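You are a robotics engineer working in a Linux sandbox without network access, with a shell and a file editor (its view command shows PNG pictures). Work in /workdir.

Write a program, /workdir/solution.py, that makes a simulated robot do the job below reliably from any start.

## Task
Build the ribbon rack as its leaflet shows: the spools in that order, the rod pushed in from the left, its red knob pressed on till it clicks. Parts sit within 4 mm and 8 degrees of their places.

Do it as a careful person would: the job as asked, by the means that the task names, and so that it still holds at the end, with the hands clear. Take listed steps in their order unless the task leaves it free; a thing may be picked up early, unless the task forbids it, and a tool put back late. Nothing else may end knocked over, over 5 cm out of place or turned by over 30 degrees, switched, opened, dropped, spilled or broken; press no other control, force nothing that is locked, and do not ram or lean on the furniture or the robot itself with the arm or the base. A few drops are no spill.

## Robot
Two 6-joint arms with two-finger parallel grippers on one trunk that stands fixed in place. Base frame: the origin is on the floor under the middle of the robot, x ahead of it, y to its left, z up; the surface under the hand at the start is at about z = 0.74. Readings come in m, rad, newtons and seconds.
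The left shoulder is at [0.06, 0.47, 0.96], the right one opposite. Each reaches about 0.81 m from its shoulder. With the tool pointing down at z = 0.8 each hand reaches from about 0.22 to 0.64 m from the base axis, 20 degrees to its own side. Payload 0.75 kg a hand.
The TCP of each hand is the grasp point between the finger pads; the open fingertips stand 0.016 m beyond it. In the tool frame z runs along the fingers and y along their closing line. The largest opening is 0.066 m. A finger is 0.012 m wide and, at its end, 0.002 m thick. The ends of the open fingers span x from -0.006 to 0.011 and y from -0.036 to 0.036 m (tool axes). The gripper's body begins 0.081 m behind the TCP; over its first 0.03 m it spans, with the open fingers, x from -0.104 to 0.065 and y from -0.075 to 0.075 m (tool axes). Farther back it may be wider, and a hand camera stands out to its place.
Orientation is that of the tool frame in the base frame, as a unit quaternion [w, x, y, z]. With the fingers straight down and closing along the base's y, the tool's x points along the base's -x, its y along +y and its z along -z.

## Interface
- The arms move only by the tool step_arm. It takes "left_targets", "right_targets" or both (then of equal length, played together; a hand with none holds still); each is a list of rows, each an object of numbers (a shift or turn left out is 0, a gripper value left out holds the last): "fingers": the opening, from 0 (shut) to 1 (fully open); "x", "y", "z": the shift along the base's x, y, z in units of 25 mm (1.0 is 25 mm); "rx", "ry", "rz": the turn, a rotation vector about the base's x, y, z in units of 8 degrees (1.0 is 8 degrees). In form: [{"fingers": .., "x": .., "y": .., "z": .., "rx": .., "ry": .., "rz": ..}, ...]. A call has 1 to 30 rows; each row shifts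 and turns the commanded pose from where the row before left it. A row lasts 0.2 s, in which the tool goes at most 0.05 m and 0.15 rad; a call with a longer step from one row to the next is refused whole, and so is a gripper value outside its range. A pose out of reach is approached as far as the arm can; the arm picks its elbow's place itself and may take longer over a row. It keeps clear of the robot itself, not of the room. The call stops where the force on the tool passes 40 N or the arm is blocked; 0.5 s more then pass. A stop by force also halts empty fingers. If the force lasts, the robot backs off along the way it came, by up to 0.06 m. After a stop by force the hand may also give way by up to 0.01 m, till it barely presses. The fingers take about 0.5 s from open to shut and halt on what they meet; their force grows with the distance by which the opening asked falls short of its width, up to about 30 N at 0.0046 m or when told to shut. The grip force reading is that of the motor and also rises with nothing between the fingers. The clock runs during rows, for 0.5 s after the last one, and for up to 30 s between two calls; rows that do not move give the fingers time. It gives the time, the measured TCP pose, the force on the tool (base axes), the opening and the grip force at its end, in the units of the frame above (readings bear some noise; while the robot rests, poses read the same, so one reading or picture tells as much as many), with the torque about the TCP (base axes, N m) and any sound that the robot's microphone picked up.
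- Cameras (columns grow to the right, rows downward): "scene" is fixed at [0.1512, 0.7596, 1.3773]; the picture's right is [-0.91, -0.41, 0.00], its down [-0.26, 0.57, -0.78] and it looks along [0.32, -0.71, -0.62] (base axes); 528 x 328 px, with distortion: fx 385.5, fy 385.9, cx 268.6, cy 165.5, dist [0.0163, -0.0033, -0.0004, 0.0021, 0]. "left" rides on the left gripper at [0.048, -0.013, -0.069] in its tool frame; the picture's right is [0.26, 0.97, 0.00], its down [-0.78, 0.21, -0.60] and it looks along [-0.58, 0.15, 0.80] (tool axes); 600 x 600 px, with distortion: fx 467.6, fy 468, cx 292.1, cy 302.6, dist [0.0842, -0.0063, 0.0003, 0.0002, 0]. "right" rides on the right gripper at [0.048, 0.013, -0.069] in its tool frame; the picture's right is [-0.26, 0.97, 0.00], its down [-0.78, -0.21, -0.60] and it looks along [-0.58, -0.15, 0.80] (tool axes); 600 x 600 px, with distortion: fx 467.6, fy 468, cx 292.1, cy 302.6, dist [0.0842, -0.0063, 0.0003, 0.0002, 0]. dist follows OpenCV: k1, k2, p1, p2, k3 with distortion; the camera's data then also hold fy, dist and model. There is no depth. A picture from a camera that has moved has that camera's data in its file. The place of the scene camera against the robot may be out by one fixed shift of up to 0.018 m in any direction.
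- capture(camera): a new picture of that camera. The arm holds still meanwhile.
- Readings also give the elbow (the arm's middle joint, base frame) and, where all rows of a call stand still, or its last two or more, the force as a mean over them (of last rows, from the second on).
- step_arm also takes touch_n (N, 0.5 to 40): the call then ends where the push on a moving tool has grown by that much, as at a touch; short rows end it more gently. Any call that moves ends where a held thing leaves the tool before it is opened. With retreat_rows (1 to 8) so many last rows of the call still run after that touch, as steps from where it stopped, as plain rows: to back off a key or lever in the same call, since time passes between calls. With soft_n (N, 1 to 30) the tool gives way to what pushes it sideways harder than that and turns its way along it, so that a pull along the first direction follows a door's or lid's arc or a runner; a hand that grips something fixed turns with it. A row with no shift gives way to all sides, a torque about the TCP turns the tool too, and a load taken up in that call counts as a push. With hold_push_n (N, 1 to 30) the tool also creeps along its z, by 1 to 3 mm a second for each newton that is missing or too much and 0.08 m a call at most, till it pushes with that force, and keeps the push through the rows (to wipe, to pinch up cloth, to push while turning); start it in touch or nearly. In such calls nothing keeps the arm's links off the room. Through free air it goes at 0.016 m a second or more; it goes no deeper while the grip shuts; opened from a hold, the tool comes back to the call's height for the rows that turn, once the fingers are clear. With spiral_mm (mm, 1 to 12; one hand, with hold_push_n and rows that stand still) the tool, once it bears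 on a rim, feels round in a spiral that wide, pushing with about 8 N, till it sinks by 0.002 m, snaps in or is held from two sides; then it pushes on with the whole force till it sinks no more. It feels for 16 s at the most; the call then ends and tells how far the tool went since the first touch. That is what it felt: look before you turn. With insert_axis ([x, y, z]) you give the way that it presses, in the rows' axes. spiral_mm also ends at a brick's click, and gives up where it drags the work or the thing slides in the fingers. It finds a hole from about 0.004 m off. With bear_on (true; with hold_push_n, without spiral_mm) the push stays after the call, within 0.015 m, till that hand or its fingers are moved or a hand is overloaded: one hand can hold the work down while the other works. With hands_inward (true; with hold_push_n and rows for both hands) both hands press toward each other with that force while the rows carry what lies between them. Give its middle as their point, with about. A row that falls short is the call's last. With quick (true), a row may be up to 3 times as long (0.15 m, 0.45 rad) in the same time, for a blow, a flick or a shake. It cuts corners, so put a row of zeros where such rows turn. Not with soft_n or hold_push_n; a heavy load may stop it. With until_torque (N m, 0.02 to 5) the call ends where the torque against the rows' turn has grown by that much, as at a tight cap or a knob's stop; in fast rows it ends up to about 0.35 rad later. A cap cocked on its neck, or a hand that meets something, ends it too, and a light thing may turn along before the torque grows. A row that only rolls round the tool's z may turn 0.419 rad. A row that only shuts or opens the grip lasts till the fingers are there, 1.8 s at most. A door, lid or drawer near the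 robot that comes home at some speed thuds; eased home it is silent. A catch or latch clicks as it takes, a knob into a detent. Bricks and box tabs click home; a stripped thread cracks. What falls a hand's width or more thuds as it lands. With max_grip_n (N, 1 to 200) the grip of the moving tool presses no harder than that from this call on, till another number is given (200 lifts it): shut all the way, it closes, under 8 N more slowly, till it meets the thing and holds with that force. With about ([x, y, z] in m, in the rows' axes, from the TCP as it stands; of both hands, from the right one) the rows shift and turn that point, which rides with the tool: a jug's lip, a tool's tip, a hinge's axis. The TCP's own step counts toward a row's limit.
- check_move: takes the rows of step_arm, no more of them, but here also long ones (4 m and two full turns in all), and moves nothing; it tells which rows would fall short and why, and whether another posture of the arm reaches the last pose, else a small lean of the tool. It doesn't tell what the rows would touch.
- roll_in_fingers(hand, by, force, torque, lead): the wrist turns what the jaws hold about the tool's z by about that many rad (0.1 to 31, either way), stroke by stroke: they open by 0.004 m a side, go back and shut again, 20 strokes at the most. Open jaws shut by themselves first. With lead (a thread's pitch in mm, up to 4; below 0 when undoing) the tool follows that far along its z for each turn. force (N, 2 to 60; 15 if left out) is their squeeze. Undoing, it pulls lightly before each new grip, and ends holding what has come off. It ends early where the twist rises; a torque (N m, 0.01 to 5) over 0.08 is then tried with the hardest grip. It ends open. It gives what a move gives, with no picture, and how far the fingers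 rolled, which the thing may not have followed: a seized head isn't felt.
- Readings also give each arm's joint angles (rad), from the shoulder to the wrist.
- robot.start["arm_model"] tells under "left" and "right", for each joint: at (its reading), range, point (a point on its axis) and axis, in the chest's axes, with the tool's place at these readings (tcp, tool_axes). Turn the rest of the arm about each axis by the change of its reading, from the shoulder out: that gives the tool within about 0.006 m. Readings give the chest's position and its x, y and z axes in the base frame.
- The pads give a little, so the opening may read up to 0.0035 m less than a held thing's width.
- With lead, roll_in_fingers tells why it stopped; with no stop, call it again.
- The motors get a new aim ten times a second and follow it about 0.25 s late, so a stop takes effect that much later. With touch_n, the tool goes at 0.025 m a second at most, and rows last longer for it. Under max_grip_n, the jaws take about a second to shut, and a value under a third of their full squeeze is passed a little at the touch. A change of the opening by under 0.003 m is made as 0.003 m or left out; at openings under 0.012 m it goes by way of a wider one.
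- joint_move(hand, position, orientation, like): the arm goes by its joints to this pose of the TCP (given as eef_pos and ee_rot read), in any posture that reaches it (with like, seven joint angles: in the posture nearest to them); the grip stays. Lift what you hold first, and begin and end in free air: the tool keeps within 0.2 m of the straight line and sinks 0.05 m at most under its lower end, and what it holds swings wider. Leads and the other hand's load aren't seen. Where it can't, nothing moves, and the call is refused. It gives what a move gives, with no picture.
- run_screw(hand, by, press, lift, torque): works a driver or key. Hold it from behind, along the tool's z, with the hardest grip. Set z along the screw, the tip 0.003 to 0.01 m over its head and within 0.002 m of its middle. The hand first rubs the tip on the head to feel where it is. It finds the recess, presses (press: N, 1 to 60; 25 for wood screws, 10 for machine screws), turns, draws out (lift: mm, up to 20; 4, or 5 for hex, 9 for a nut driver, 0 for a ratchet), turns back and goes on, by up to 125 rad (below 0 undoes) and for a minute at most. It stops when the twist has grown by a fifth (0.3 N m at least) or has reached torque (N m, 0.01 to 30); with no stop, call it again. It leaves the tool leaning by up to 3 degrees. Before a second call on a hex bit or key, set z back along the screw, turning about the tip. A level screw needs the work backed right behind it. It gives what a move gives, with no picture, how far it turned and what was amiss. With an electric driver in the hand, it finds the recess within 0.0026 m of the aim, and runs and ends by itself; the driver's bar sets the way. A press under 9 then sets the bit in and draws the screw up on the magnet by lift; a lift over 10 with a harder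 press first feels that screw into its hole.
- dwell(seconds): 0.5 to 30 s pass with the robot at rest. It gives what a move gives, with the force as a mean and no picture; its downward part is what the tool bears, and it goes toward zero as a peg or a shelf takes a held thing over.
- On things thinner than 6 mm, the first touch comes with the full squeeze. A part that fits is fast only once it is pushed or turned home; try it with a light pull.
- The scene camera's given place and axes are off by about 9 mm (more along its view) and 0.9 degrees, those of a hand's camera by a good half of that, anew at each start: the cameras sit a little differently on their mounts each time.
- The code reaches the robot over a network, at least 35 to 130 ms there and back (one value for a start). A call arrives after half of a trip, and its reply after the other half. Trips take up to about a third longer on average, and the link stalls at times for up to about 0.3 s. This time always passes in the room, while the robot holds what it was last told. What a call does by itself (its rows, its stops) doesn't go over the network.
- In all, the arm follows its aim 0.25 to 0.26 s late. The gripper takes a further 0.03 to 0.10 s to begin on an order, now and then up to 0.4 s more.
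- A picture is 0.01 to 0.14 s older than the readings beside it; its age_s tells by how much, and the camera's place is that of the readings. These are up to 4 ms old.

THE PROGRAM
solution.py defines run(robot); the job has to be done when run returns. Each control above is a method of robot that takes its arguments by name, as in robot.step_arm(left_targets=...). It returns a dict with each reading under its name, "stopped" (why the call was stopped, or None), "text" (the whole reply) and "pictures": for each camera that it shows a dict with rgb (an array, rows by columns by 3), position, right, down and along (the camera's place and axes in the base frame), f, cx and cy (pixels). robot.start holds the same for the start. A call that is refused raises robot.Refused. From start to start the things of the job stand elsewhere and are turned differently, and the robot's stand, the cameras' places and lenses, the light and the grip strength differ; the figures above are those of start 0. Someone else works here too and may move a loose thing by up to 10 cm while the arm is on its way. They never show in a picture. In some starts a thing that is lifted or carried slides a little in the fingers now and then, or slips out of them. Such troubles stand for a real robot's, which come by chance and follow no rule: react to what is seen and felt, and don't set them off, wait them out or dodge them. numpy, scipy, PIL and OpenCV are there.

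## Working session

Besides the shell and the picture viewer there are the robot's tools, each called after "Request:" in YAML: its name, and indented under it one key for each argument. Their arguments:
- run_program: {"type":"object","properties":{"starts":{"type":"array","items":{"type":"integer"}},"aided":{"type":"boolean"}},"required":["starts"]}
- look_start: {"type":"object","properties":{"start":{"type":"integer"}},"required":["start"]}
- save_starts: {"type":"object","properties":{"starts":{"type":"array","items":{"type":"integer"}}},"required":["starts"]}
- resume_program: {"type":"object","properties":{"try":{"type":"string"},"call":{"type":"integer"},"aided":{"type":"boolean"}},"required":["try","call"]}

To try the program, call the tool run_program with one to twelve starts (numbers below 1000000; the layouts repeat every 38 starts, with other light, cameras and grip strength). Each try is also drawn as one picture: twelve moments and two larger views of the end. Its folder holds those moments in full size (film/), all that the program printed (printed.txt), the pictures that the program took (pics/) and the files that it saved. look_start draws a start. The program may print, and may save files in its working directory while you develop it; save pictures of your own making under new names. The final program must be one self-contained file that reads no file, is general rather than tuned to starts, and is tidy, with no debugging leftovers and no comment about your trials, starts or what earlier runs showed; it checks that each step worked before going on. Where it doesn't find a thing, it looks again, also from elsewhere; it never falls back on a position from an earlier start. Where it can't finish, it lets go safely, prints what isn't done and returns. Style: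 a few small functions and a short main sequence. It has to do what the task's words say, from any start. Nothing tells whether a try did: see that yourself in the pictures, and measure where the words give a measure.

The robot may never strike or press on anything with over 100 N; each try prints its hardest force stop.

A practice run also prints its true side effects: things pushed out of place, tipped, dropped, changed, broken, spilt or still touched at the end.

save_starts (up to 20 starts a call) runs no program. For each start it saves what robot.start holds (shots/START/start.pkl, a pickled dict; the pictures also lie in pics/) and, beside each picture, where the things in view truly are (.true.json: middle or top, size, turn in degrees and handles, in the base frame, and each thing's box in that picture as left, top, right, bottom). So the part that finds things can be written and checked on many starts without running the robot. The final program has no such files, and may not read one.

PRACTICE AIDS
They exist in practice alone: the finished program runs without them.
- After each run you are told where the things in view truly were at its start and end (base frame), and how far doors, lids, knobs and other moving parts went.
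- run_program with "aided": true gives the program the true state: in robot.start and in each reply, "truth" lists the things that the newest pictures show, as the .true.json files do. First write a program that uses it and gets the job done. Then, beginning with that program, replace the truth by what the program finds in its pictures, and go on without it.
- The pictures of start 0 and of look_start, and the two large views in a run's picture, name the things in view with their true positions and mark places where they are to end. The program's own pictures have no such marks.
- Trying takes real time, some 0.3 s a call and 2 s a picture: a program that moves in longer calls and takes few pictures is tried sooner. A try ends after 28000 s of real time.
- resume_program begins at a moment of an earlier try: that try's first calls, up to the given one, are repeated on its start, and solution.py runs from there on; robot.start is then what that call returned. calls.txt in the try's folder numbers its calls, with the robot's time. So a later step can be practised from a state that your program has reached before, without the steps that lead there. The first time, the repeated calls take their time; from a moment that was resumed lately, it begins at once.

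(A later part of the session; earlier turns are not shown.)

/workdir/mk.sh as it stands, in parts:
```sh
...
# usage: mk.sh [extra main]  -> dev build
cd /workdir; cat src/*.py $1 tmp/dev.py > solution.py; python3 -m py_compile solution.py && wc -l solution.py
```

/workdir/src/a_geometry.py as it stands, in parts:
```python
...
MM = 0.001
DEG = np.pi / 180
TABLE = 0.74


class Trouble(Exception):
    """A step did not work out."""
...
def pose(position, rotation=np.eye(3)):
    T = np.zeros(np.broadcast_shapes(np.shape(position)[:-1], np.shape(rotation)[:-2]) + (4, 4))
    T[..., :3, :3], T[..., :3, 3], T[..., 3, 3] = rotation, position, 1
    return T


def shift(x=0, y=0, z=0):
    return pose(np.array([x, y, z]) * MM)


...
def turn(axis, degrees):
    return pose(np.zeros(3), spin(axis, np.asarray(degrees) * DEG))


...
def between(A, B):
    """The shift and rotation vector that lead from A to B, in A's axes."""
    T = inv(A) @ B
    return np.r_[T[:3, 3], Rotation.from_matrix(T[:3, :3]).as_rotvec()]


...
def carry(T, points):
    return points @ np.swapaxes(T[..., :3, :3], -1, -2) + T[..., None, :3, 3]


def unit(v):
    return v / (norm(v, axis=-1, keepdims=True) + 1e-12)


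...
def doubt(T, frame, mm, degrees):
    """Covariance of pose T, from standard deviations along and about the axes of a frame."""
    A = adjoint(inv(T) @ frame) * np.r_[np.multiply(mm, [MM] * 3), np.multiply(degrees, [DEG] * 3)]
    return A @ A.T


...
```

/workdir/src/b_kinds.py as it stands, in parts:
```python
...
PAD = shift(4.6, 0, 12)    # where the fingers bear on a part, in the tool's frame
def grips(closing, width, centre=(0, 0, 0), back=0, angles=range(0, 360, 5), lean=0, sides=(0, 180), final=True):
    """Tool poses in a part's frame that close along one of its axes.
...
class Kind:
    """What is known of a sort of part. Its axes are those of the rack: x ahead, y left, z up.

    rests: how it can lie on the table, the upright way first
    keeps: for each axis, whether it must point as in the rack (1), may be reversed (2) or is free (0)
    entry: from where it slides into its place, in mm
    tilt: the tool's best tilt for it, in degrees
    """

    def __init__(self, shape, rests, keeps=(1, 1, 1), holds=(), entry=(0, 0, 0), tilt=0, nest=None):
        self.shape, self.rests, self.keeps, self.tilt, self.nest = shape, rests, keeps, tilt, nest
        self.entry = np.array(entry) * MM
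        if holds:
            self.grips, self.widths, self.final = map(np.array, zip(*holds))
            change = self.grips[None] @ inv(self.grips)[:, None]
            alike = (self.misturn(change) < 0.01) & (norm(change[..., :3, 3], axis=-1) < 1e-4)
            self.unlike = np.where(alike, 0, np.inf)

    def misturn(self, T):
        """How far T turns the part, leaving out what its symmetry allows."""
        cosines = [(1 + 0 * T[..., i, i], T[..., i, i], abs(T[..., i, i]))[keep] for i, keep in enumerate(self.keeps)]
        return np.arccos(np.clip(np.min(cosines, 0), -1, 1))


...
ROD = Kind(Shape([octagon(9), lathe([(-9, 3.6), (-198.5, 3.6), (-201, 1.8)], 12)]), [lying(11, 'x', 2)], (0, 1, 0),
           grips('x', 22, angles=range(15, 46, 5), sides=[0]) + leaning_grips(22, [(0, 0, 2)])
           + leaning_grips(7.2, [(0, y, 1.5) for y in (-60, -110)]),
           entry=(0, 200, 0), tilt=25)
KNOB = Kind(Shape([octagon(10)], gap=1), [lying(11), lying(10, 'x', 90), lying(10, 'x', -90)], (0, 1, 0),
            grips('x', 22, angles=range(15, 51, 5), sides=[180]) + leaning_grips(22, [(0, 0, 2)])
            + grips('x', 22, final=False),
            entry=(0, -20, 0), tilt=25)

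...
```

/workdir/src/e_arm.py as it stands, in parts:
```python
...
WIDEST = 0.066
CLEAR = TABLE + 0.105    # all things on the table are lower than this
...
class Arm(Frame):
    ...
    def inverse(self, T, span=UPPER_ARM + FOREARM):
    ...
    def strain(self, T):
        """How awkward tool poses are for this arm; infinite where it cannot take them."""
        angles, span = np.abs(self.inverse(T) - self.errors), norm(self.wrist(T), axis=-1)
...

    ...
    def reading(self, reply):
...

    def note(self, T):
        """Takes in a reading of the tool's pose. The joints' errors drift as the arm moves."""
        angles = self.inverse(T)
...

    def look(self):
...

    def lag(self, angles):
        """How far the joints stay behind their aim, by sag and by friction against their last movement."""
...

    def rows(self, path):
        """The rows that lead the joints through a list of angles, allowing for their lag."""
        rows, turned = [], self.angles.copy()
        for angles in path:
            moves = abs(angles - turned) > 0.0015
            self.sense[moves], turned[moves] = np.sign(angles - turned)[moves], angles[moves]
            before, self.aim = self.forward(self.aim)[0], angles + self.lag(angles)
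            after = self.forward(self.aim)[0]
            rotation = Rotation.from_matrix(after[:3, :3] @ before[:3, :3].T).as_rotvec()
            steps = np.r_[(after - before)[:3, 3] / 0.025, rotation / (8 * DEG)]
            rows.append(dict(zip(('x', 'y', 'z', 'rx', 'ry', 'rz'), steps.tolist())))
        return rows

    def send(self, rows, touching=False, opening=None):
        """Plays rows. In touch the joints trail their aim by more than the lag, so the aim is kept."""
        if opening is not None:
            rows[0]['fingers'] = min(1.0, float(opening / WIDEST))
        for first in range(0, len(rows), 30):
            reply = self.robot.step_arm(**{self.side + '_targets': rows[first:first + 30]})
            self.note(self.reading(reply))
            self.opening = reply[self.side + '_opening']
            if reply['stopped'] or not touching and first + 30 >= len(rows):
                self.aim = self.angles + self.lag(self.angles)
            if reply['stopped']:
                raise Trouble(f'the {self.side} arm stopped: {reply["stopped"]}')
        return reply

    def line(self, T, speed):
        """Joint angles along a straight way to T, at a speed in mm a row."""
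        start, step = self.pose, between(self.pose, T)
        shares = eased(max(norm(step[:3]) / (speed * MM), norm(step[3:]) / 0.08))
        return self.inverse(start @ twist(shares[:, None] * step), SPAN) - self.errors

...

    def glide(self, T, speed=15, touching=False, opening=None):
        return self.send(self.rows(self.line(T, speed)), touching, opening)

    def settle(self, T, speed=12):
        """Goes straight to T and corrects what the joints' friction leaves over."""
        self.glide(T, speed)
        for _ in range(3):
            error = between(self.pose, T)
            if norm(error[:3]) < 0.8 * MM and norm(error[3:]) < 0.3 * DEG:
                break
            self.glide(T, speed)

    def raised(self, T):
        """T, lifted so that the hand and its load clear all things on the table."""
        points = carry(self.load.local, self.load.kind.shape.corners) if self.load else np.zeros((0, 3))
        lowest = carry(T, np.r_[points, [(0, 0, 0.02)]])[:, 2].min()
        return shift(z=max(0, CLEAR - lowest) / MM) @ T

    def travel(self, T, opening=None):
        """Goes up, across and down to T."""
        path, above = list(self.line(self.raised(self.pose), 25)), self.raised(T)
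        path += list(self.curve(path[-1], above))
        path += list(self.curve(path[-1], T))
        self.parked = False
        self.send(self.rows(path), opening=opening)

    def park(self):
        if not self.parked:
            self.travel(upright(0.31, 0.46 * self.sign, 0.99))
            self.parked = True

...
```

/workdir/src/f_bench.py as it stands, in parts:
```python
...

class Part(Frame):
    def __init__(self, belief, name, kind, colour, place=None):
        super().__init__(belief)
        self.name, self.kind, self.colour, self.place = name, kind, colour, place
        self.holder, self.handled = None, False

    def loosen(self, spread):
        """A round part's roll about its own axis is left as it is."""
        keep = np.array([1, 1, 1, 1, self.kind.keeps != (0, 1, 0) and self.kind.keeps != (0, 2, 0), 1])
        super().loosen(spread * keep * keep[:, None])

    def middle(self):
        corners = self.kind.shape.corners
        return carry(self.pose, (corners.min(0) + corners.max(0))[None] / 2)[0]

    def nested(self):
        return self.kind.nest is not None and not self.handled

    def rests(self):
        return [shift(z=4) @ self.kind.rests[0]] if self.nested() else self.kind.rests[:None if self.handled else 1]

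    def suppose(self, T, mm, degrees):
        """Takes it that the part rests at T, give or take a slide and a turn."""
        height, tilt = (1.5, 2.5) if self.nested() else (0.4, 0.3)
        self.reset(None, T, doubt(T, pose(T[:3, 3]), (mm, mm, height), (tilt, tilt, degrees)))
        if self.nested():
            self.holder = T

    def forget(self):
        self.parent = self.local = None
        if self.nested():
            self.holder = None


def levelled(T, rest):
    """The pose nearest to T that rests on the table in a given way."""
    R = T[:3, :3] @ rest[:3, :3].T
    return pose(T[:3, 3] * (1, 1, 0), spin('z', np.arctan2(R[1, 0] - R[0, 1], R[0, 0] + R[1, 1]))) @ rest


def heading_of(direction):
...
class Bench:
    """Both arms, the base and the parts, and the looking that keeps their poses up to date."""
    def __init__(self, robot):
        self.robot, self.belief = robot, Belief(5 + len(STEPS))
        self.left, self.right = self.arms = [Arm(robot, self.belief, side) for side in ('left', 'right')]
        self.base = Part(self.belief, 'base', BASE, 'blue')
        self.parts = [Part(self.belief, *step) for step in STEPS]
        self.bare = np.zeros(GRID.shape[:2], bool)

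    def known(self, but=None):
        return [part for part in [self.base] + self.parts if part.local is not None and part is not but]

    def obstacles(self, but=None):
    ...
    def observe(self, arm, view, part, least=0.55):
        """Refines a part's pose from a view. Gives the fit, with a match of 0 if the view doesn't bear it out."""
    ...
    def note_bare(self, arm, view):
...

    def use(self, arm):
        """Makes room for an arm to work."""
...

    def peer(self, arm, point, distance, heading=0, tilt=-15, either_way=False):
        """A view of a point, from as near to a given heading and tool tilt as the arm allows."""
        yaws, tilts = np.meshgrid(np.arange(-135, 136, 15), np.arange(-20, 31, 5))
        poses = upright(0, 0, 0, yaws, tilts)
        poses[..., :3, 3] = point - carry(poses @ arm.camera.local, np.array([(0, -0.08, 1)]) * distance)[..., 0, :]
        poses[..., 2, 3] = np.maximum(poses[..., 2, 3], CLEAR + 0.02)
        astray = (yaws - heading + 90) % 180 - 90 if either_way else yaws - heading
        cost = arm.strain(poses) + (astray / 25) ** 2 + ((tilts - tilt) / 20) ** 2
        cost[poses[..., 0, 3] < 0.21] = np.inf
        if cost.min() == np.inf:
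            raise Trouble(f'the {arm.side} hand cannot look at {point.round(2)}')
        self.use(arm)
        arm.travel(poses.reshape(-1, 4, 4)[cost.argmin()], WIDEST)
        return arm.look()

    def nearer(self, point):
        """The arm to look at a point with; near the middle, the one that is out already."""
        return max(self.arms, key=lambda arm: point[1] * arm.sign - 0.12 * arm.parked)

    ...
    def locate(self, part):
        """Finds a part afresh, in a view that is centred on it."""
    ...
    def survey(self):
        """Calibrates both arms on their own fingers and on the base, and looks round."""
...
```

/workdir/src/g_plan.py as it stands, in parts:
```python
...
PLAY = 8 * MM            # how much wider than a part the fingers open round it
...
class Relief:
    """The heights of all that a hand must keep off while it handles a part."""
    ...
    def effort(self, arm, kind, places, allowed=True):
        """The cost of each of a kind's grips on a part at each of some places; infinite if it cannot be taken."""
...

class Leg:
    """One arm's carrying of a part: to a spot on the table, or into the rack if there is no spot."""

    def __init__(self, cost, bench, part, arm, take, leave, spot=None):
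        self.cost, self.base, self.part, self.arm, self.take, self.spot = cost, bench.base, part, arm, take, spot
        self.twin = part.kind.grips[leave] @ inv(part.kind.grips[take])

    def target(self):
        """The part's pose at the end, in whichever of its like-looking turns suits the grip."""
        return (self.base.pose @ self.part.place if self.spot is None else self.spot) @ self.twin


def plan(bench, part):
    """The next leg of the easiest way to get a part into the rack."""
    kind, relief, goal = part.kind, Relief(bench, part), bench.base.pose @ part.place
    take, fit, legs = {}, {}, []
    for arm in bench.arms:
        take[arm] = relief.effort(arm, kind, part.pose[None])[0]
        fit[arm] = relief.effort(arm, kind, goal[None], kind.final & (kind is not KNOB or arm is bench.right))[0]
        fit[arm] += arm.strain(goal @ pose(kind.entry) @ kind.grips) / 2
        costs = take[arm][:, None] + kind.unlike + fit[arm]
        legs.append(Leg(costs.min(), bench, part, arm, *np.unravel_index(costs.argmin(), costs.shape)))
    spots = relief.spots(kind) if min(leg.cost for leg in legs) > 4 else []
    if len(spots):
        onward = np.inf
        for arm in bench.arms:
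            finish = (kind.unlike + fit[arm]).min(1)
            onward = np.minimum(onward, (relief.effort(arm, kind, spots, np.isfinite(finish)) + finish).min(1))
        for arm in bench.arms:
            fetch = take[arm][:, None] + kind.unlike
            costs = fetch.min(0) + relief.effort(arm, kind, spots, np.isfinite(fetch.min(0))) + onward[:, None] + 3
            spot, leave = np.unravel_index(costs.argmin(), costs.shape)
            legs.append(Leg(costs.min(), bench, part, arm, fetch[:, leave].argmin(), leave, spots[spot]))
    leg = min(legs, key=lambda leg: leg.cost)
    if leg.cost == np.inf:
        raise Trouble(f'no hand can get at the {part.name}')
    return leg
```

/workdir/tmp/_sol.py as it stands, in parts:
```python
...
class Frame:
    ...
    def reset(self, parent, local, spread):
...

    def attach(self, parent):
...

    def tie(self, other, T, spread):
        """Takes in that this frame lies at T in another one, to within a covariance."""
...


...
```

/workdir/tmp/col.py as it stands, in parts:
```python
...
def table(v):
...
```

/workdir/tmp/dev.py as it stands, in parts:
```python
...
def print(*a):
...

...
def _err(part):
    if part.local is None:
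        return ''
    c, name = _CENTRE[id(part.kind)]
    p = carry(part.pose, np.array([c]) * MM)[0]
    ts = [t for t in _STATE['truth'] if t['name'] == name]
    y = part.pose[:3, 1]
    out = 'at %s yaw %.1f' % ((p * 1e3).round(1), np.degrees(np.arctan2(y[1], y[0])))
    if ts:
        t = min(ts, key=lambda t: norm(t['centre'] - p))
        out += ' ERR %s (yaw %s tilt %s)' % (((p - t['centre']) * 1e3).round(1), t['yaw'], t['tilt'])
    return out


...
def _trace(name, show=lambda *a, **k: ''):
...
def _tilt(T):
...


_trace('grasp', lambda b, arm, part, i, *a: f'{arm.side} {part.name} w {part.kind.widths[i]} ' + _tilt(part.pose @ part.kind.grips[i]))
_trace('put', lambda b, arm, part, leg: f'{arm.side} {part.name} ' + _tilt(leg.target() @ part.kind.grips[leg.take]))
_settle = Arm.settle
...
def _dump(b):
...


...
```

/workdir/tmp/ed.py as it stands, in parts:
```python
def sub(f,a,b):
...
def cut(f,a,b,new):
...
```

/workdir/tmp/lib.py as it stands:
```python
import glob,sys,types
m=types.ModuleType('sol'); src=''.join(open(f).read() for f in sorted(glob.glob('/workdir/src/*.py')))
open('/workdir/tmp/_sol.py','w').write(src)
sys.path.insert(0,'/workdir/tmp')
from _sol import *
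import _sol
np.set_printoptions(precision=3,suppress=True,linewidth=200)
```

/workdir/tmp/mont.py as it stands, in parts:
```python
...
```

```bash
cd /workdir; ls runs/015_start4 | head -80; tail -60 runs/015_start4/log.txt | cut -c1-220; cat tmp/ed.py; cat tmp/ov.py; cat tmp/cl.py
```

```text
calls.txt
ck_310.pkl
ck_356.pkl
ck_391.pkl
film
film.png
log.pkl
log.txt
ov_000.jpg
ov_001.jpg
ov_002.jpg
ov_003.jpg
ov_004.jpg
ov_005.jpg
ov_006.jpg
ov_007.jpg
ov_008.jpg
ov_009.jpg
ov_010.jpg
ov_011.jpg
ov_012.jpg
ov_013.jpg
ov_014.jpg
ov_015.jpg
ov_016.jpg
ov_017.jpg
ov_018.jpg
ov_019.jpg
pics
printed.txt
solution.py
   ov8 #35 l purple spool     NO m 0.02 d 1.00 sh 0.41 step [ 0.  -0.   0.4 -0.2 -0.  -0. ] at [457.2 -62.3 790.4] yaw 89.9 ERR [ 2.2 -3.3 -0.6] (yaw 0.0 tilt 90)
   ov8 #35 l rod              ok m 0.91 d 0.81 sh 0.48 step [-0.   0.  -0.1  1.8 -0.  -0. ] at [456.8  66.7 788.7] yaw 90.0 ERR [ 2.8  1.7 -4.3] (yaw -62.0 tilt 89)
70 [-0.4 71.7  0.8  1.5  0.1 -0. ] at [445.1  -8.1 761.5] yaw 90.0 ERR [ 2.1 -3.1 -0.5] (yaw -90.0 tilt 0)
   ov9 #37 l base             ok m 0.61 d 0.99 sh 0.18 step [-0.2  2.1 -0.4 -0.1 -0.  -0. ] at [444.9  -6.3 761.5] yaw 89.9 ERR [ 1.9 -1.3 -0.5] (yaw -90.0 tilt 0)
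   ov9 #37 l left end plate   ok m 0.90 d 1.00 sh 0.24 step [-0.  -0.1 -0.2 -0.   0.   0. ] at [438.6  78.2 778.6] yaw 89.9 ERR [ 2.6 -1.8 -0.4] (yaw -90.0 tilt 0)
   ov9 #37 l right end plate  NO m 0.29 d 0.82 sh 0.15 step [-0.2 -0.   0.   0.   0.  -0. ] at [438.5 -91.4 778.3] yaw 90.0 ERR [ 1.5 -1.4 -0.7] (yaw -90.0 tilt 0)
   ov9 #37 l measuring bar    NO m 0.94 d 0.87 sh 0.06 step [-0.3 -0.2  0.3  0.3  0.2  0.4] at [405.6  -7.2 775.3] yaw 89.8 ERR [ 2.6 -2.2 -0.7] (yaw -90.0 tilt 0)
   ov9 #37 l pink spool       ok m 0.64 d 0.78 sh 0.40 step [ 0.1  0.1  0.2 -0.  -0.   0.1] at [457.2  47.9 790.8] yaw 89.9 ERR [ 2.2 -1.1 -0.2] (yaw -180.0 tilt 90)
   ov9 #37 l yellow spool     NO m 0.33 d 0.94 sh 0.42 step [-0.1  0.   0.3 -0.  -0.   0. ] at [457.   11.1 790.7] yaw 89.9 ERR [ 2.  -1.9 -0.3] (yaw 0.0 tilt 90)
   ov9 #37 l teal spool       NO m 0.29 d 0.43 sh 0.33 step [ 0.1  0.   0.  -0.1 -0.   0.1] at [457.2 -23.5 790.5] yaw 89.9 ERR [ 2.2  1.5 -1.5] (yaw 23.0 tilt 94)
   ov9 #37 l rod              ok m 0.67 d 0.75 sh 0.35 step [ 0.  -0.4 -0.4 -2.2 -0.  -0. ] at [456.   29.9 793.8] yaw 89.6 ERR [2.  0.9 1.8] (yaw -72.0 tilt 89)
35 [-0.5 33.1 -0.2 -2.2  0.3 -0.4] at [444.9  -6.3 761.5] yaw 90.0 ERR [ 1.9 -1.3 -0.5] (yaw -90.0 tilt 0)
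   ov10 #39 l base             ok m 0.68 d 0.97 sh 0.20 step [-0.1  0.4 -0.2 -0.1  0.  -0.2] at [444.9  -5.9 761.5] yaw 89.8 ERR [ 1.9 -0.9 -0.5] (yaw -90.0 tilt 0)
   ov10 #39 l left end plate   ok m 0.97 d 0.98 sh 0.19 step [ 0.1 -0.1 -0.1 -0.  -0.  -0. ] at [438.8  78.6 778.6] yaw 89.7 ERR [ 2.8 -1.4 -0.4] (yaw -90.0 tilt 0)
   ov10 #39 l right end plate  ok m 0.89 d 0.79 sh 0.15 step [ 0.1  0.   0.1 -0.  -0.   0. ] at [438.4 -90.9 778.3] yaw 89.9 ERR [ 1.4  0.1 -0.7] (yaw -90.0 tilt 2)
   ov10 #39 l measuring bar    ok m 0.68 d 0.79 sh 0.15 step [-0.3  0.   0.1  0.2  0.1  0.4] at [405.4  -6.7 775.3] yaw 90.0 ERR [ 2.4 -0.7 -0.7] (yaw -90.0 tilt 0)
   ov10 #39 l pink spool       ok m 0.93 d 0.96 sh 0.38 step [ 0.1  0.   0.2  0.   0.  -0. ] at [457.3  48.2 790.8] yaw 89.8 ERR [ 2.3 -0.8 -0.2] (yaw -180.0 tilt 90)
   ov10 #39 l yellow spool     NO m 0.53 d 0.94 sh 0.39 step [ 0.   0.   0.3  0.  -0.   0. ] at [457.1  11.4 790.7] yaw 89.8 ERR [ 2.1 -1.6 -0.3] (yaw 0.0 tilt 90)
   ov10 #39 l teal spool       NO m 0.46 d 0.63 sh 0.35 step [-0.   0.  -0.3 -0.1  0.  -0. ] at [457.2 -23.1 790.5] yaw 89.8 ERR [ 2.2 -0.1 -0.5] (yaw -1.0 tilt 90)
   ov10 #39 l purple spool     NO m 0.36 d 0.76 sh 0.47 step [ 0.3 -0.   0.6 -0.  -0.   0.1] at [456.9 -60.1 790.4] yaw 89.8 ERR [ 1.9 -1.1 -0.6] (yaw 0.0 tilt 90)
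   ov10 #39 l rod              ok m 0.85 d 0.73 sh 0.31 step [ 0.  -0.   0.  -0.9 -0.  -0. ] at [456.7   4.9 794. ] yaw 90.1 ERR [1.7 0.9 3. ] (yaw 14.0 tilt 90)
10 [-0.8  7.8  1.5 -1.2  0.   0.2] at [444.9  -5.9 761.5] yaw 89.9 ERR [ 1.9 -0.9 -0.5] (yaw -90.0 tilt 0)
   ov11 #41 l base             ok m 0.68 d 0.94 sh 0.19 step [-0.2 -0.  -0.2 -0.1  0.  -0.1] at [444.9  -5.8 761.5] yaw 89.7 ERR [ 1.9 -0.8 -0.5] (yaw -90.0 tilt 0)
   ov11 #41 l left end plate   ok m 1.00 d 1.00 sh 0.20 step [-0.  -0.1  0.2 -0.  -0.   0. ] at [438.7  78.8 778.6] yaw 89.7 ERR [ 2.7 -0.2 -0.4] (yaw -90.0 tilt 1)
   ov11 #41 l right end plate  ok m 0.89 d 0.82 sh 0.15 step [ 0.2  0.  -0.1  0.  -0.   0.1] at [438.3 -90.9 778.3] yaw 89.9 ERR [ 1.3  0.1 -0.7] (yaw -90.0 tilt 2)
   ov11 #41 l measuring bar    ok m 0.74 d 0.84 sh 0.14 step [-0.1 -0.  -0.   0.1  0.1  0.1] at [405.4  -6.7 775.3] yaw 90.1 ERR [ 2.4 -0.7 -0.7] (yaw -90.0 tilt 0)
   ov11 #41 l pink spool       ok m 0.80 d 0.87 sh 0.38 step [ 0.2  0.   0.   0.   0.  -0. ] at [457.3  48.2 790.8] yaw 89.8 ERR [ 2.3 -0.8 -0.2] (yaw -180.0 tilt 90)
   ov11 #41 l yellow spool     ok m 0.62 d 0.96 sh 0.42 step [ 0.1  0.   0.2  0.  -0.   0. ] at [457.1  11.4 790.8] yaw 89.8 ERR [ 2.1 -1.6 -0.2] (yaw 0.0 tilt 90)
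   ov11 #41 l teal spool       NO m 0.36 d 0.56 sh 0.38 step [ 0.   0.  -0.3  0.1  0.   0. ] at [457.2 -23.1 790.6] yaw 89.8 ERR [ 2.2 -0.1 -0.4] (yaw -1.0 tilt 90)
   ov11 #41 l purple spool     NO m 0.50 d 0.88 sh 0.48 step [ 0.1 -0.1  0.7 -0.3  0.   0. ] at [457.  -60.1 790.5] yaw 89.8 ERR [ 2.  -1.1 -0.5] (yaw 0.0 tilt 90)
   ov11 #41 l rod              ok m 0.67 d 0.73 sh 0.30 step [ 0.   0.   0.1 -1.2 -0.  -0. ] at [457.4  -1.6 793.2] yaw 89.8 ERR [2.4 1.4 2.2] (yaw 2.0 tilt 90)
-1 [ 0.3  1.2  1.1 -1.  -0.2 -0.1] at [444.9  -5.9 761.5] yaw 89.9 ERR [ 1.9 -0.9 -0.5] (yaw -90.0 tilt 0)
   ov12 #46 l base             ok m 0.90 d 0.98 sh 0.32 step [-0.4  0.1 -0.  -0.1  0.  -0.1] at [444.9  -5.8 761.5] yaw 89.8 ERR [ 1.9 -0.8 -0.5] (yaw -90.0 tilt 0)
   ov12 #46 l rod              ok m 0.98 d 0.71 sh 0.37 step [-0.1  0.7  0.5  0.4 -0.  -0.5] at [456.2  -2.1 790.3] yaw 89.3 ERR [ 1.2 -0.1 -0.7] (yaw 0.0 tilt 90)
   == locate #46 t=596 knob
   ov13 #48 l base             NO m 0.38 d 0.97 sh 0.09 step [ 0.2 -0.1  0.1 -0.  -0.   0. ] at [444.9  -5.8 761.5] yaw 89.8 ERR [ 1.9 -0.8 -0.5] (yaw -90.0 tilt 0)
   ov13 #48 l rod              ok m 0.85 d 0.72 sh 0.23 step [-0.2 -0.3  0.1 -0.1 -0.  -0.1] at [456.1  -2.1 790.3] yaw 89.3 ERR [ 1.1 -0.1 -0.7] (yaw 0.0 tilt 90)
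   ov13 #48 l knob             ok m 0.99 d 0.79 sh 1.00 step [-0.   0.   0.3  0.   0.  -0. ] at [403.6 201.3 751. ] yaw 97.9 ERR [ 2.6 -0.7  0. ] (yaw 170.0 tilt 90)
   ov14 #50 l knob             ok m 0.97 d 0.93 sh 1.00 step [-0.   0.1  0.3 -0.   0.   0.3] at [403.7 202.6 751. ] yaw -82.3 ERR [2.7 0.6 0. ] (yaw 170.0 tilt 90)
leg left 5.2 True
   == grasp #50 t=605 left knob w 0.022 tcp [404. 202. 764.] yaw -82 tilt 20 lean 0
   ov15 #52 l base             ok m 0.96 d 0.92 sh 0.40 step [ 1.1  0.5 -1.2 -0.   0.1  0.1] at [444.9  -5.7 761.5] yaw 89.8 ERR [ 1.9 -0.7 -0.5] (yaw -90.0 tilt 0)
   ov15 #52 l knob             ok m 1.00 d 0.82 sh 1.00 step [-0.4 -0.5  0.2  0.   0.   0.1] at [403.5 202.  751.1] yaw 97.8 ERR [ 2.5 -0.   0.1] (yaw 170.0 tilt 90)
   ov16 #54 l base             ok m 0.88 d 0.96 sh 0.20 step [-0.1 -0.4  0.3 -0.  -0.  -0.1] at [444.9  -5.7 761.4] yaw 89.8 ERR [ 1.9 -0.7 -0.6] (yaw -90.0 tilt 0)
   ov16 #54 l knob             ok m 1.00 d 0.83 sh 1.00 step [ 0.1  0.   0.1 -0.   0.   0.1] at [403.6 202.1 751.1] yaw 97.9 ERR [2.6 0.1 0.1] (yaw 170.0 tilt 90)
   settle 4 calls, left over [-0.4  1.8 -0.3 -0.4 -0.1 -0. ]
   settle 4 calls, left over [-0.7 -0.5  0.   0.1 -0.1 -0. ]
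   gripped 0.0214
   == put #64 t=625 left knob tcp [340.  20. 764.] yaw -90 tilt 20 lean -0
   ov17 #66 l base             ok m 0.68 d 1.00 sh 0.13 step [-0.5  0.2  0.2 -0.   0.   0.1] at [444.9  -5.5 761.4] yaw 89.7 ERR [ 1.9 -0.5 -0.6] (yaw -90.0 tilt 0)
   ov17 #66 l measuring bar    ok m 1.00 d 1.00 sh 0.29 step [-0.1 -0.2 -0.2 -0.1 -0.3  0.1] at [405.4  -6.3 775.2] yaw 90.0 ERR [ 2.4 -1.3 -0.8] (yaw -90.0 tilt 0)
   ov17 #66 l knob             ok m 0.68 d 0.78 sh 0.77 step [ 0.  -0.1  0.1 -0.5  0.   0.1] at [340.1  18.  808.2] yaw 89.6 ERR [2.1 2.  1.2] (yaw -29.0 tilt 90)
   settle 4 calls, left over [ 1.6 -2.1 -0.3  0.2  0.4 -0.2]
   ov18 #71 l base             NO m 0.27 d 1.00 sh 0.06 step [ 0.1  0.  -0.1 -0.  -0.   0. ] at [444.9  -5.5 761.4] yaw 89.7 ERR [ 1.9 -0.5 -0.6] (yaw -90.0 tilt 0)
   ov18 #71 l knob             ok m 0.71 d 0.80 sh 0.78 step [-0.   0.1  0.1  0.1 -0.  -0. ] at [341.1  18.9 757.3] yaw 89.9 ERR [2.1 1.9 1.3] (yaw 26.0 tilt 90)
   settle 4 calls, left over [ 0.6  0.1  0.8 -0.   0.3 -0.2]
   down [-0.1 -1.   1.4 -0.3 -0.1 -0.2]
   ov19 #81 l base             ok m 0.72 d 0.98 sh 0.23 step [ 0.3  0.1  0.2 -0.  -0.  -0. ] at [445.   -5.5 761.4] yaw 89.7 ERR [ 2.  -0.5 -0.6] (yaw -90.0 tilt 0)
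   ov19 #81 l knob             ok m 1.00 d 0.82 sh 1.00 step [-0.6 -1.   0.3  0.   0.  -0.4] at [339.6  19.1 751.1] yaw 89.6 ERR [1.6 1.1 0.1] (yaw 161.0 tilt 90)
leg right 2.0 False
def sub(f,a,b):
    f='/workdir/'+f if not f.startswith('/') else f
    s=open(f).read(); assert s.count(a)==1,(f,a,s.count(a)); open(f,'w').write(s.replace(a,b))
def cut(f,a,b,new):
    f='/workdir/'+f
    s=open(f).read(); i=s.index(a); j=s.index(b,i+1) if b else len(s); open(f,'w').write(s[:i]+new+s[j:])
import sys,cv2,glob
sys.path.insert(0,'/workdir/tmp')
from mont import mont
idx=eval(sys.argv[2]); cols=int(sys.argv[3]) if len(sys.argv)>3 else 4; sc=float(sys.argv[4]) if len(sys.argv)>4 else 0.65
ims=[cv2.imread(f'{sys.argv[1]}/ov_{i:03d}.jpg') for i in idx]
cv2.imwrite('/workdir/tmp/a.png',mont([i for i in ims if i is not None],cols,sc))
from lib import *
import pickle
from mont import mont
PAL=np.array([(150,200,220),(40,130,230),(20,50,110),(255,255,255),(0,0,0),(230,180,120),(130,130,0),(160,40,110),(200,150,255),(0,220,255),(0,0,220)],np.uint8)
def pair(p):
    v=View(p); return [v.rgb[::-1,::-1,::-1],PAL[v.classes][::-1,::-1]]
if __name__=='__main__':
    import sys
    from replay import dec
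    ims=[]
    if sys.argv[1]=='shots':
        for s,h in eval(sys.argv[2]): ims+=pair(pickle.load(open(f'/workdir/shots/{s}/start.pkl','rb'))['pictures'][h])
    else:
        L=pickle.load(open(sys.argv[1]+'/log.pkl','rb'))
        for i in eval(sys.argv[2]): ims+=pair(list(dec(L[i][2])['pictures'].values())[0])
    cv2.imwrite('/workdir/tmp/b.png',mont(ims,4,float(sys.argv[3]) if len(sys.argv)>3 else 0.65))
```

```bash
cd /workdir; ls runs/015_start4/film; ls runs/015_start4/*.png
```

```text
00_523s.png
01_523s.png
02_551s.png
03_551s.png
04_581s.png
05_581s.png
06_612s.png
07_612s.png
08_646s.png
09_646s.png
10_648s.png
11_648s.png
runs/015_start4/film.png
```

View /workdir/runs/015_start4/film.png

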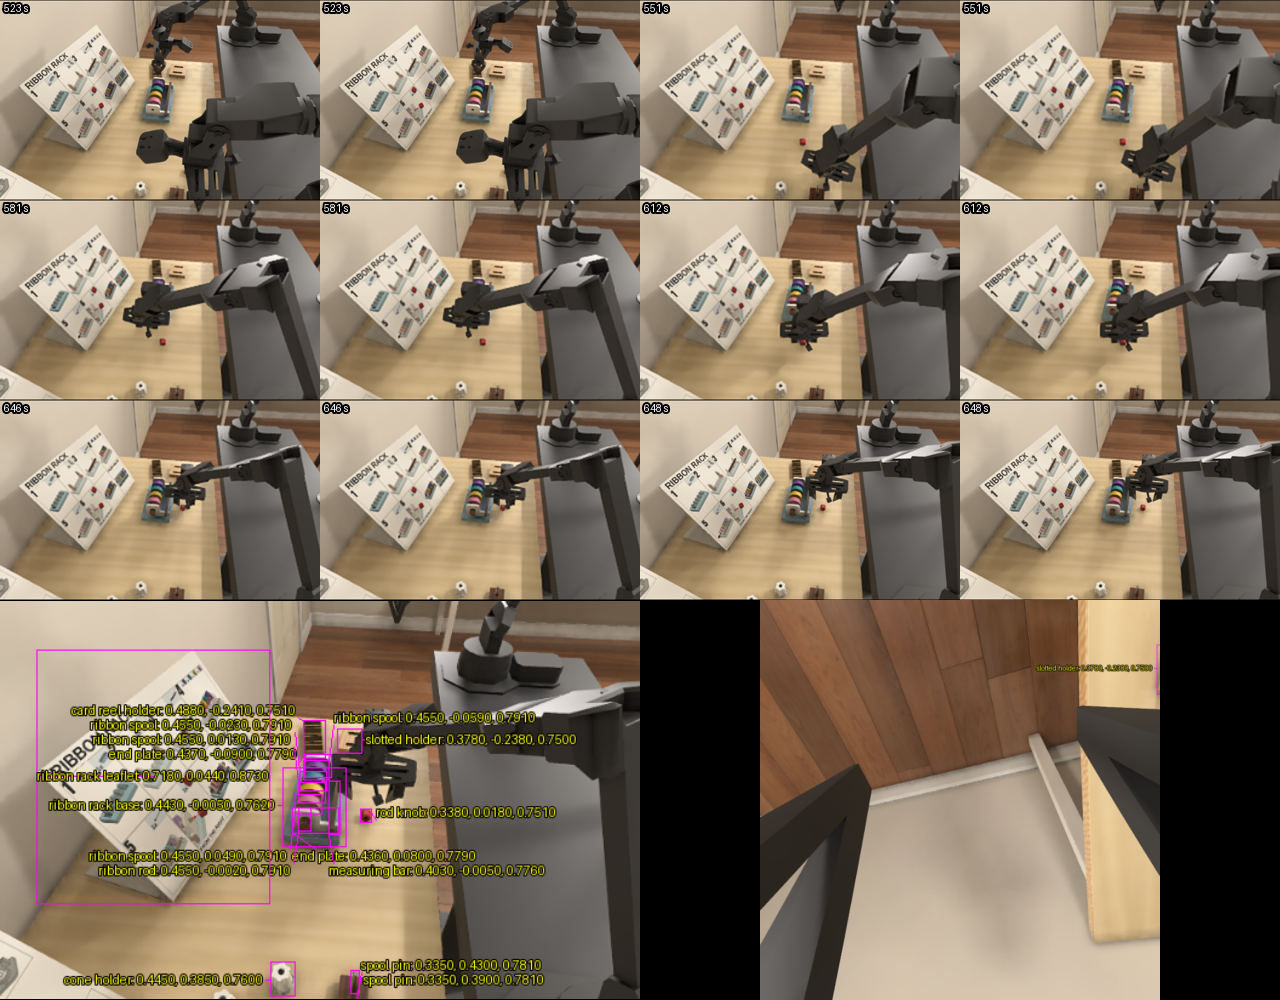

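```bash
cd /workdir; cp -r src tmp/src_v1; cat > tmp/e1.py <<'EOF'
import sys; sys.path.insert(0,'/workdir/tmp')
from ed import *
# ---- kinds
sub('src/b_kinds.py','''    tilt: the tool's best tilt for it, in degrees
    """

    def __init__(self, shape, rests, keeps=(1, 1, 1), holds=(), entry=(0, 0, 0), tilt=0, nest=None):
        self.shape, self.rests, self.keeps, self.tilt, self.nest = shape, rests, keeps, tilt, nest
        self.entry = np.array(entry) * MM
''','''    tilt: the tool's best tilt for it, in degrees
    nest: the holder in which it stands at first
    fitters: the hands that may fit it
    """

    def __init__(self, shape, rests, keeps=(1, 1, 1), holds=(), entry=(0, 0, 0), tilt=0, nest=None, fitters=SIDES):
        self.shape, self.rests, self.keeps, self.entry = shape, rests, keeps, np.array(entry)
        self.tilt, self.nest, self.fitters = tilt, nest, fitters
''')
sub('src/b_kinds.py','entry=(0, 200, 0), tilt=25)',"entry=(0, 197, 0), tilt=25, fitters=['left'])")
sub('src/b_kinds.py','entry=(0, -20, 0), tilt=25)',"entry=(0, -16, 0), tilt=25, fitters=['right'])")
sub('src/a_geometry.py','TABLE = 0.74\n',"TABLE = 0.74\nSIDES = ('left', 'right')\n")
# ---- arm
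sub('src/e_arm.py','''            rows.append(dict(zip(('x', 'y', 'z', 'rx', 'ry', 'rz'), steps.tolist())))
''','''            count = int(max(norm(steps[:3]) / 1.9, norm(steps[3:]) / 1.03)) + 1
            rows += [dict(zip(('x', 'y', 'z', 'rx', 'ry', 'rz'), (steps / count).tolist())) for _ in range(count)]
''')
cut('src/e_arm.py','    def send(','    def line(','''    def take_in(self, reply, touching):
        """Notes where a move ended. In touch the joints trail their aim by more than the lag, so the aim is kept."""
        self.note(self.reading(reply))
        self.opening = reply[self.side + '_opening']
        if reply['stopped'] or not touching:
            self.aim = self.angles + self.lag(self.angles)

    def send(self, rows, touching=False, opening=None):
        if opening is not None:
            rows[0]['fingers'] = min(1.0, float(opening / WIDEST))
        for first in range(0, len(rows), 30):
            reply = self.robot.step_arm(**{self.side + '_targets': rows[first:first + 30]})
            self.take_in(reply, touching or first + 30 < len(rows))
            if reply['stopped']:
                raise Trouble(f'the {self.side} arm stopped: {reply["stopped"]}')

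''')
cut('src/e_arm.py','    def glide(','    def raised(','''    def glide(self, T, speed=15, touching=False, opening=None):
        self.send(self.rows(self.line(T, speed)), touching, opening)

    def settle(self, T, side, within=0.8, tip=np.eye(4)):
        """Closes in on T from one side in short steps, till a tip that rides on the tool is in line with its goal."""
        for gap in (7.5, 5, 2.5, 0):
            self.glide(shift(*gap * unit(side)) @ T)
            if norm(np.cross(((self.pose - T) @ tip)[:3, 3], unit(side))) < within * MM:
                break

''')
sub('src/e_arm.py','''    def travel(self, T, opening=None):
        """Goes up, across and down to T."""
''','''    def travel(self, T):
        """Goes up, across and down to T; empty fingers open on the way."""
''')
sub('src/e_arm.py',"        self.send(self.rows(path), opening=opening)","        self.send(self.rows(path), opening=None if self.load else WIDEST)")
# ---- bench
cut('src/f_bench.py','class Part(','def levelled','''class Part(Frame):
    """A part rides on a hand while it is held and on the base once it is fitted."""

    def __init__(self, belief, name, kind, colour, place=None):
        super().__init__(belief)
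        self.name, self.kind, self.colour, self.place = name, kind, colour, place
        self.holder, self.handled, self.missed = None, False, False

    def loosen(self, spread):
        """A round part's roll about its own axis is left as it is."""
        keep = np.array([1, 1, 1, 1, self.kind.keeps != (0, 1, 0) and self.kind.keeps != (0, 2, 0), 1])
        super().loosen(spread * keep * keep[:, None])

    def slide(self, mm, degrees):
        """Allows for the part having slid and turned on what it rests on."""
        self.loosen(doubt(self.pose, pose(self.pose[:3, 3]), (mm, mm, 0), (0, 0, degrees)))

    def middle(self):
        corners = self.kind.shape.corners
        return carry(self.pose, (corners.min(0) + corners.max(0))[None] / 2)[0]

    def rests(self):
        upright, *others = self.kind.rests
        if self.kind.nest and not self.handled:
            upright = shift(z=4) @ upright
        return [upright] + others * (self.handled or self.missed)

    def nested(self):
        return self.kind.nest and not self.handled and abs(self.local[2, 1]) < 0.5

    def suppose(self, T, mm, degrees):
        """Takes it that the part rests at T, give or take a slide and a turn."""
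        self.local = T
        height, tilt = (1.5, 2.5) if self.nested() else (0.4, 0.3)
        self.reset(None, T, doubt(T, pose(T[:3, 3]), (mm, mm, height), (tilt, tilt, degrees)))
        if self.nested():
            self.holder = T

    def forget(self):
        self.parent = self.local = None
        if not self.handled:
            self.holder = None

    def lies_at(self, T, mm, degrees):
        miss = inv(T) @ self.pose
        return norm(miss[:3, 3]) < mm * MM and self.kind.misturn(miss) < degrees * DEG


''')
sub('src/f_bench.py',"for side in ('left', 'right')]","for side in SIDES]")
sub('src/f_bench.py','''        return [part for part in [self.base] + self.parts if part.local is not None and part is not but]
''','''        return [part for part in [self.base] + self.parts if part is not but and part.local is not None
                and (part.parent is not self.base or self.base.local is not None)]

    def fitted(self):
        return [part for part in self.parts if part.parent is self.base]
''')
cut('src/f_bench.py','    def peer(','    def nearer(','''    def peer(self, arm, *args, **options):
        T = arm.vantage(*args, **options)
        self.use(arm)
        arm.travel(T)
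        return arm.look()

''')
sub('src/e_arm.py','    def park(self):','''    def vantage(self, point, distance, heading=0, tilt=-15, either_way=False):
        """A pose from which the camera sees a point, as near to a given heading and tilt as the arm allows."""
        yaws, tilts = np.meshgrid(np.arange(-135, 136, 15), np.arange(-20, 31, 5))
        poses = upright(0, 0, 0, yaws, tilts)
        poses[..., :3, 3] = point - carry(poses @ self.camera.local, np.array([(0, -0.08, 1)]) * distance)[..., 0, :]
        poses[..., 2, 3] = np.maximum(poses[..., 2, 3], CLEAR + 0.02)
        astray = (yaws - heading + 90) % 180 - 90 if either_way else yaws - heading
        cost = self.strain(poses) + (astray / 25) ** 2 + ((tilts - tilt) / 20) ** 2
        cost[poses[..., 0, 3] < 0.21] = np.inf
        if cost.min() == np.inf:
            raise Trouble(f'the {self.side} hand cannot look at {point.round(2)}')
        return self.raised(poses.reshape(-1, 4, 4)[cost.argmin()])

    def park(self):''')
sub('src/f_bench.py','''            if part.local is None:
                break
            point, arm''','''            if part.local is None:
                part.missed = True
                break
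            point, arm''')
# ---- plan
cut('src/g_plan.py','class Leg:','def plan(','''class Leg:
    """One arm's carrying of a part: to a spot on the table, or into the rack if there is no spot."""

    def __init__(self, cost, bench, part, arm, take, leave, spot=None):
        self.cost, self.base, self.part, self.arm, self.take, self.spot = cost, bench.base, part, arm, take, spot
        self.twin = part.kind.grips[leave] @ inv(part.kind.grips[take])

    def goal(self):
        return self.base.pose @ self.part.place if self.spot is None else self.spot

    def tool(self, x=0, y=0, z=0):
        """The tool's pose that brings the part to an offset from its goal, turned whichever way suits the grip."""
        return self.goal() @ shift(x, y, z) @ self.twin @ inv(self.part.local)

    def miss(self):
        """How far the part is off its goal, in mm along the goal's axes."""
        return between(self.goal(), self.part.pose)[:3] / MM


''')
sub('src/g_plan.py',"kind.final & (kind is not KNOB or arm is bench.right))[0]","kind.final & (arm.side in kind.fitters))[0]")
sub('src/g_plan.py',"goal @ pose(kind.entry) @ kind.grips","goal @ shift(*kind.entry) @ kind.grips")
EOF
python3 tmp/e1.py
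cat > src/h_act.py <<'EOF'


# ---------------------------------------------------------------- handling

def follow_rack(bench, arm, view):
    """Updates the rack's pose from a view; tells whether any of it was seen where it is believed to be."""
    bench.base.slide(0.7, 0.3)
    return any([bench.observe(arm, view, part).match for part in [bench.base] + bench.fitted()])


def sight(bench, arm, part, mm, degrees):
    """Takes a picture to check and refine where a resting part is."""
    view = arm.look()
    bench.note_bare(arm, view)
    if part.parent is None:
        bench.observe(arm, view, bench.base)
    else:
        follow_rack(bench, arm, view)
    part.slide(mm, degrees)
    if not bench.observe(arm, view, part).match:
        raise Trouble(f'the {part.name} is not where it was expected')


def sight_load(bench, part, watcher=None):
    """Takes a picture to check how a part sits in the hand; tells whether the rack showed where it should."""
    arm = watcher or part.parent
    view = arm.look()
    seen = follow_rack(bench, arm, view)
    for mm, degrees in [(1, 2), (4, 8)]:
        part.loosen(doubt(part.local, PAD, (mm, 0.1, mm), (0.2, degrees, 0.2)))
        if bench.observe(arm, view, part).match:
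            break
    return seen


def grasp(bench, arm, part, index):
    """Closes a hand on a part, guided by two pictures on the way."""
    grip, width = part.kind.grips[index], part.kind.widths[index]
    arm.travel(part.pose @ grip @ shift(z=-75))
    sight(bench, arm, part, 5, 5)
    arm.glide(part.pose @ grip @ shift(z=-30), opening=width + PLAY)
    sight(bench, arm, part, 1, 1)
    for depth in (-18, 0):
        arm.settle(part.pose @ grip @ shift(z=depth), -arm.pose[:3, 2], 1.3)
    arm.glide(part.pose @ grip)
    arm.grip(0)
    print('   gripped', arm.opening, (between(part.pose @ grip, arm.pose) * ([1e3] * 3 + [57.3] * 3)).round(1))
    if not -0.004 < arm.opening - width < 0.002:
        raise Trouble(f'the {part.name} was not gripped')
    part.attach(arm)
    part.loosen(doubt(part.local, PAD, (0.5, 2, 0.7), (2, 1, 2)))
    part.tie(arm, inv(grip), doubt(part.local, PAD, (20, 0.3, 20), (1.5, 20, 1)))
    arm.load, part.handled = part, True


def withdraw(arm):
    """Eases off, opens the fingers a little and draws them back."""
    arm.glide(arm.pose)
    arm.load = None
    arm.grip(arm.opening + PLAY)
    arm.glide(arm.pose @ shift(z=-20), speed=6)
    arm.glide(arm.pose @ shift(z=-55), opening=WIDEST)


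def put(bench, leg):
    """Lowers the load into its place in the rack."""
    arm, part, rise = leg.arm, leg.part, leg.part.kind.entry[2]
    for _ in range(4):
        arm.travel(leg.tool(z=rise + 45))
        if not sight_load(bench, part):
            bench.locate(bench.base)
            bench.use(arm)
            continue
        arm.glide(leg.tool(z=rise + 10))
        sight_load(bench, part)
        arm.settle(leg.tool(z=rise), np.array([0, 0, 1]), tip=part.local)
        print('   over', leg.miss().round(1))
        arm.glide(leg.tool(z=-2), speed=4, touching=True)
        sight_load(bench, part)
        print('   down', leg.miss().round(1))
        if part.lies_at(leg.goal(), 3.5, 6):
            withdraw(arm)
            part.reset(bench.base, part.place, doubt(part.place, part.place, 1.5, 2))
            return sight(bench, arm, part, 1, 1)
        arm.glide(shift(z=rise) @ arm.pose, speed=6)
    raise Trouble(f'the {part.name} does not go into its place')


def set_down(bench, leg):
    """Lowers the load onto the table."""
    arm, part = leg.arm, leg.part
    arm.travel(leg.tool(z=30))
    sight_load(bench, part)
    arm.glide(leg.tool(z=6))
    arm.glide(leg.tool(z=-2), speed=4, touching=True)
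    print('   down', leg.miss().round(1))
    withdraw(arm)
    part.suppose(leg.spot, 3, 3)
    sight(bench, arm, part, 1, 1)


def thread(bench, leg):
    """Pushes the rod in from the left, hole by hole. The other hand's camera watches it find the first."""
    arm, rod, watcher, out = leg.arm, leg.part, bench.right, ROD.entry[1]
    arm.travel(leg.tool(y=out + 25, z=6))
    sight_load(bench, rod)
    watcher.travel(watcher.vantage(carry(leg.goal(), np.array([(0, 0.02, 0)]))[0], 0.33, 45, tilt=15))
    sight_load(bench, rod, watcher)
    arm.glide(leg.tool(y=out + 10))
    sight_load(bench, rod, watcher)
    arm.settle(leg.tool(y=out), leg.goal()[:3, 1], 1.2, rod.local @ shift(y=-201))
    print('entry', (between(leg.goal(), rod.pose @ shift(y=-201)) * ([1e3] * 3 + [57.3] * 3)).round(1))
    for out in (182, 156, 120, 84, 48, 12, -1):
        arm.glide(leg.tool(y=out), speed=5)
        bench.base.slide(3, 1)
        if out > 150:
            sight_load(bench, rod, watcher)
        else:
            watcher.park()
            sight_load(bench, rod)
        print(out, leg.miss().round(1), _err(bench.base))
    withdraw(arm)
    rod.reset(bench.base, rod.place, doubt(rod.place, rod.place, 1.5, 1))
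    sight(bench, arm, rod, 1, 1)


def fetch(bench, part):
    """Takes a part with the hand that is to fit it, by way of the table if that hand cannot reach it."""
    bench.locate(part)
    for _ in range(3):
        leg = plan(bench, part)
        print('   leg', part.name, leg.arm.side, round(leg.cost, 1), leg.spot is not None)
        bench.use(leg.arm)
        grasp(bench, leg.arm, part, leg.take)
        leg.arm.glide(shift(z=30) @ leg.arm.pose, speed=8)
        if leg.spot is None:
            return leg
        set_down(bench, leg)
    raise Trouble(f'the {part.name} could not be passed to the hand that fits it')
EOF
cat > tmp/main_k.py <<'EOF'


def both(bench, paths):
    reply = bench.robot.step_arm(**{arm.side + '_targets': arm.rows(path) for arm, path in zip(bench.arms, paths)})
    for arm in bench.arms:
        arm.take_in(reply, True)
    return reply


def run(robot):
    bench = Bench(robot)
    bench.survey()
    for p in [bench.base] + bench.parts: p.missed = False
    rod, knob = bench.parts[7:]
    left, right = bench.arms
    thread(bench, fetch(bench, rod))
    leg = fetch(bench, knob)
    right.travel(leg.tool(y=-45, z=8))
    sight_load(bench, knob)
    index = Relief(bench, rod).effort(left, ROD, rod.pose[None], ROD.final)[0].argmin()
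    grasp(bench, left, rod, index)
    sight_load(bench, rod)
    right.glide(leg.tool(y=-26))
    sight_load(bench, knob)
    right.settle(leg.tool(y=-16), -leg.goal()[:3, 1], tip=knob.local)
    sight_load(bench, knob)
    print('entry', leg.miss().round(1))
    _dump(bench)
    right.glide(leg.tool(y=-8), speed=3, touching=True)
    sight_load(bench, knob)
    print('in', leg.miss().round(1))
    hold = left.angles.copy()
    push = [np.zeros(6), np.zeros(6)]
    p0 = [a.pose for a in bench.arms]
    for k in range(20):
        goals = [hold, right.inverse(leg.tool(y=min(-6 + 2 * k, 2))) - right.errors]
        reply = both(bench, [[g + p] for g, p in zip(goals, push)])
        print(k, *[f'| {a.side[0]} d {((a.pose - p)[:3, 3] * 1e3).round(1)} e {((g + u - a.angles) * 1e3).round(0)} F {reply[a.side + "_force"]}' for a, p, g, u in zip(bench.arms, p0, goals, push)])
        for a, g, u in zip(bench.arms, goals, push):
            u += g - a.angles
        if k % 4 == 3:
            right.look()
        if 'click' in reply['text'] or reply['stopped']:
            print(reply['text'])
            break
    right.look()
    for a in bench.arms:
        a.look()
    both(bench, [[a.angles] for a in bench.arms])
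    for a in bench.arms:
        withdraw(a)
        a.look()

RESUME = '/workdir/runs/012_start4/ck_310.pkl'
EOF
python3 - <<'EOF'
import sys; sys.path.insert(0,'/workdir/tmp')
from ed import *
sub('tmp/dev.py',"_trace('put', lambda b, arm, part, leg: f'{arm.side} {part.name} ' + _tilt(leg.target() @ part.kind.grips[leg.take]))",
"for _n in ('put', 'set_down', 'thread', 'press'):\n    if _n in globals():\n        _trace(_n, lambda b, leg: f'{leg.arm.side} {leg.part.name} ' + _tilt(leg.tool()))")
EOF
./mk.sh tmp/main_k.py
```

```text
1473 solution.py
```

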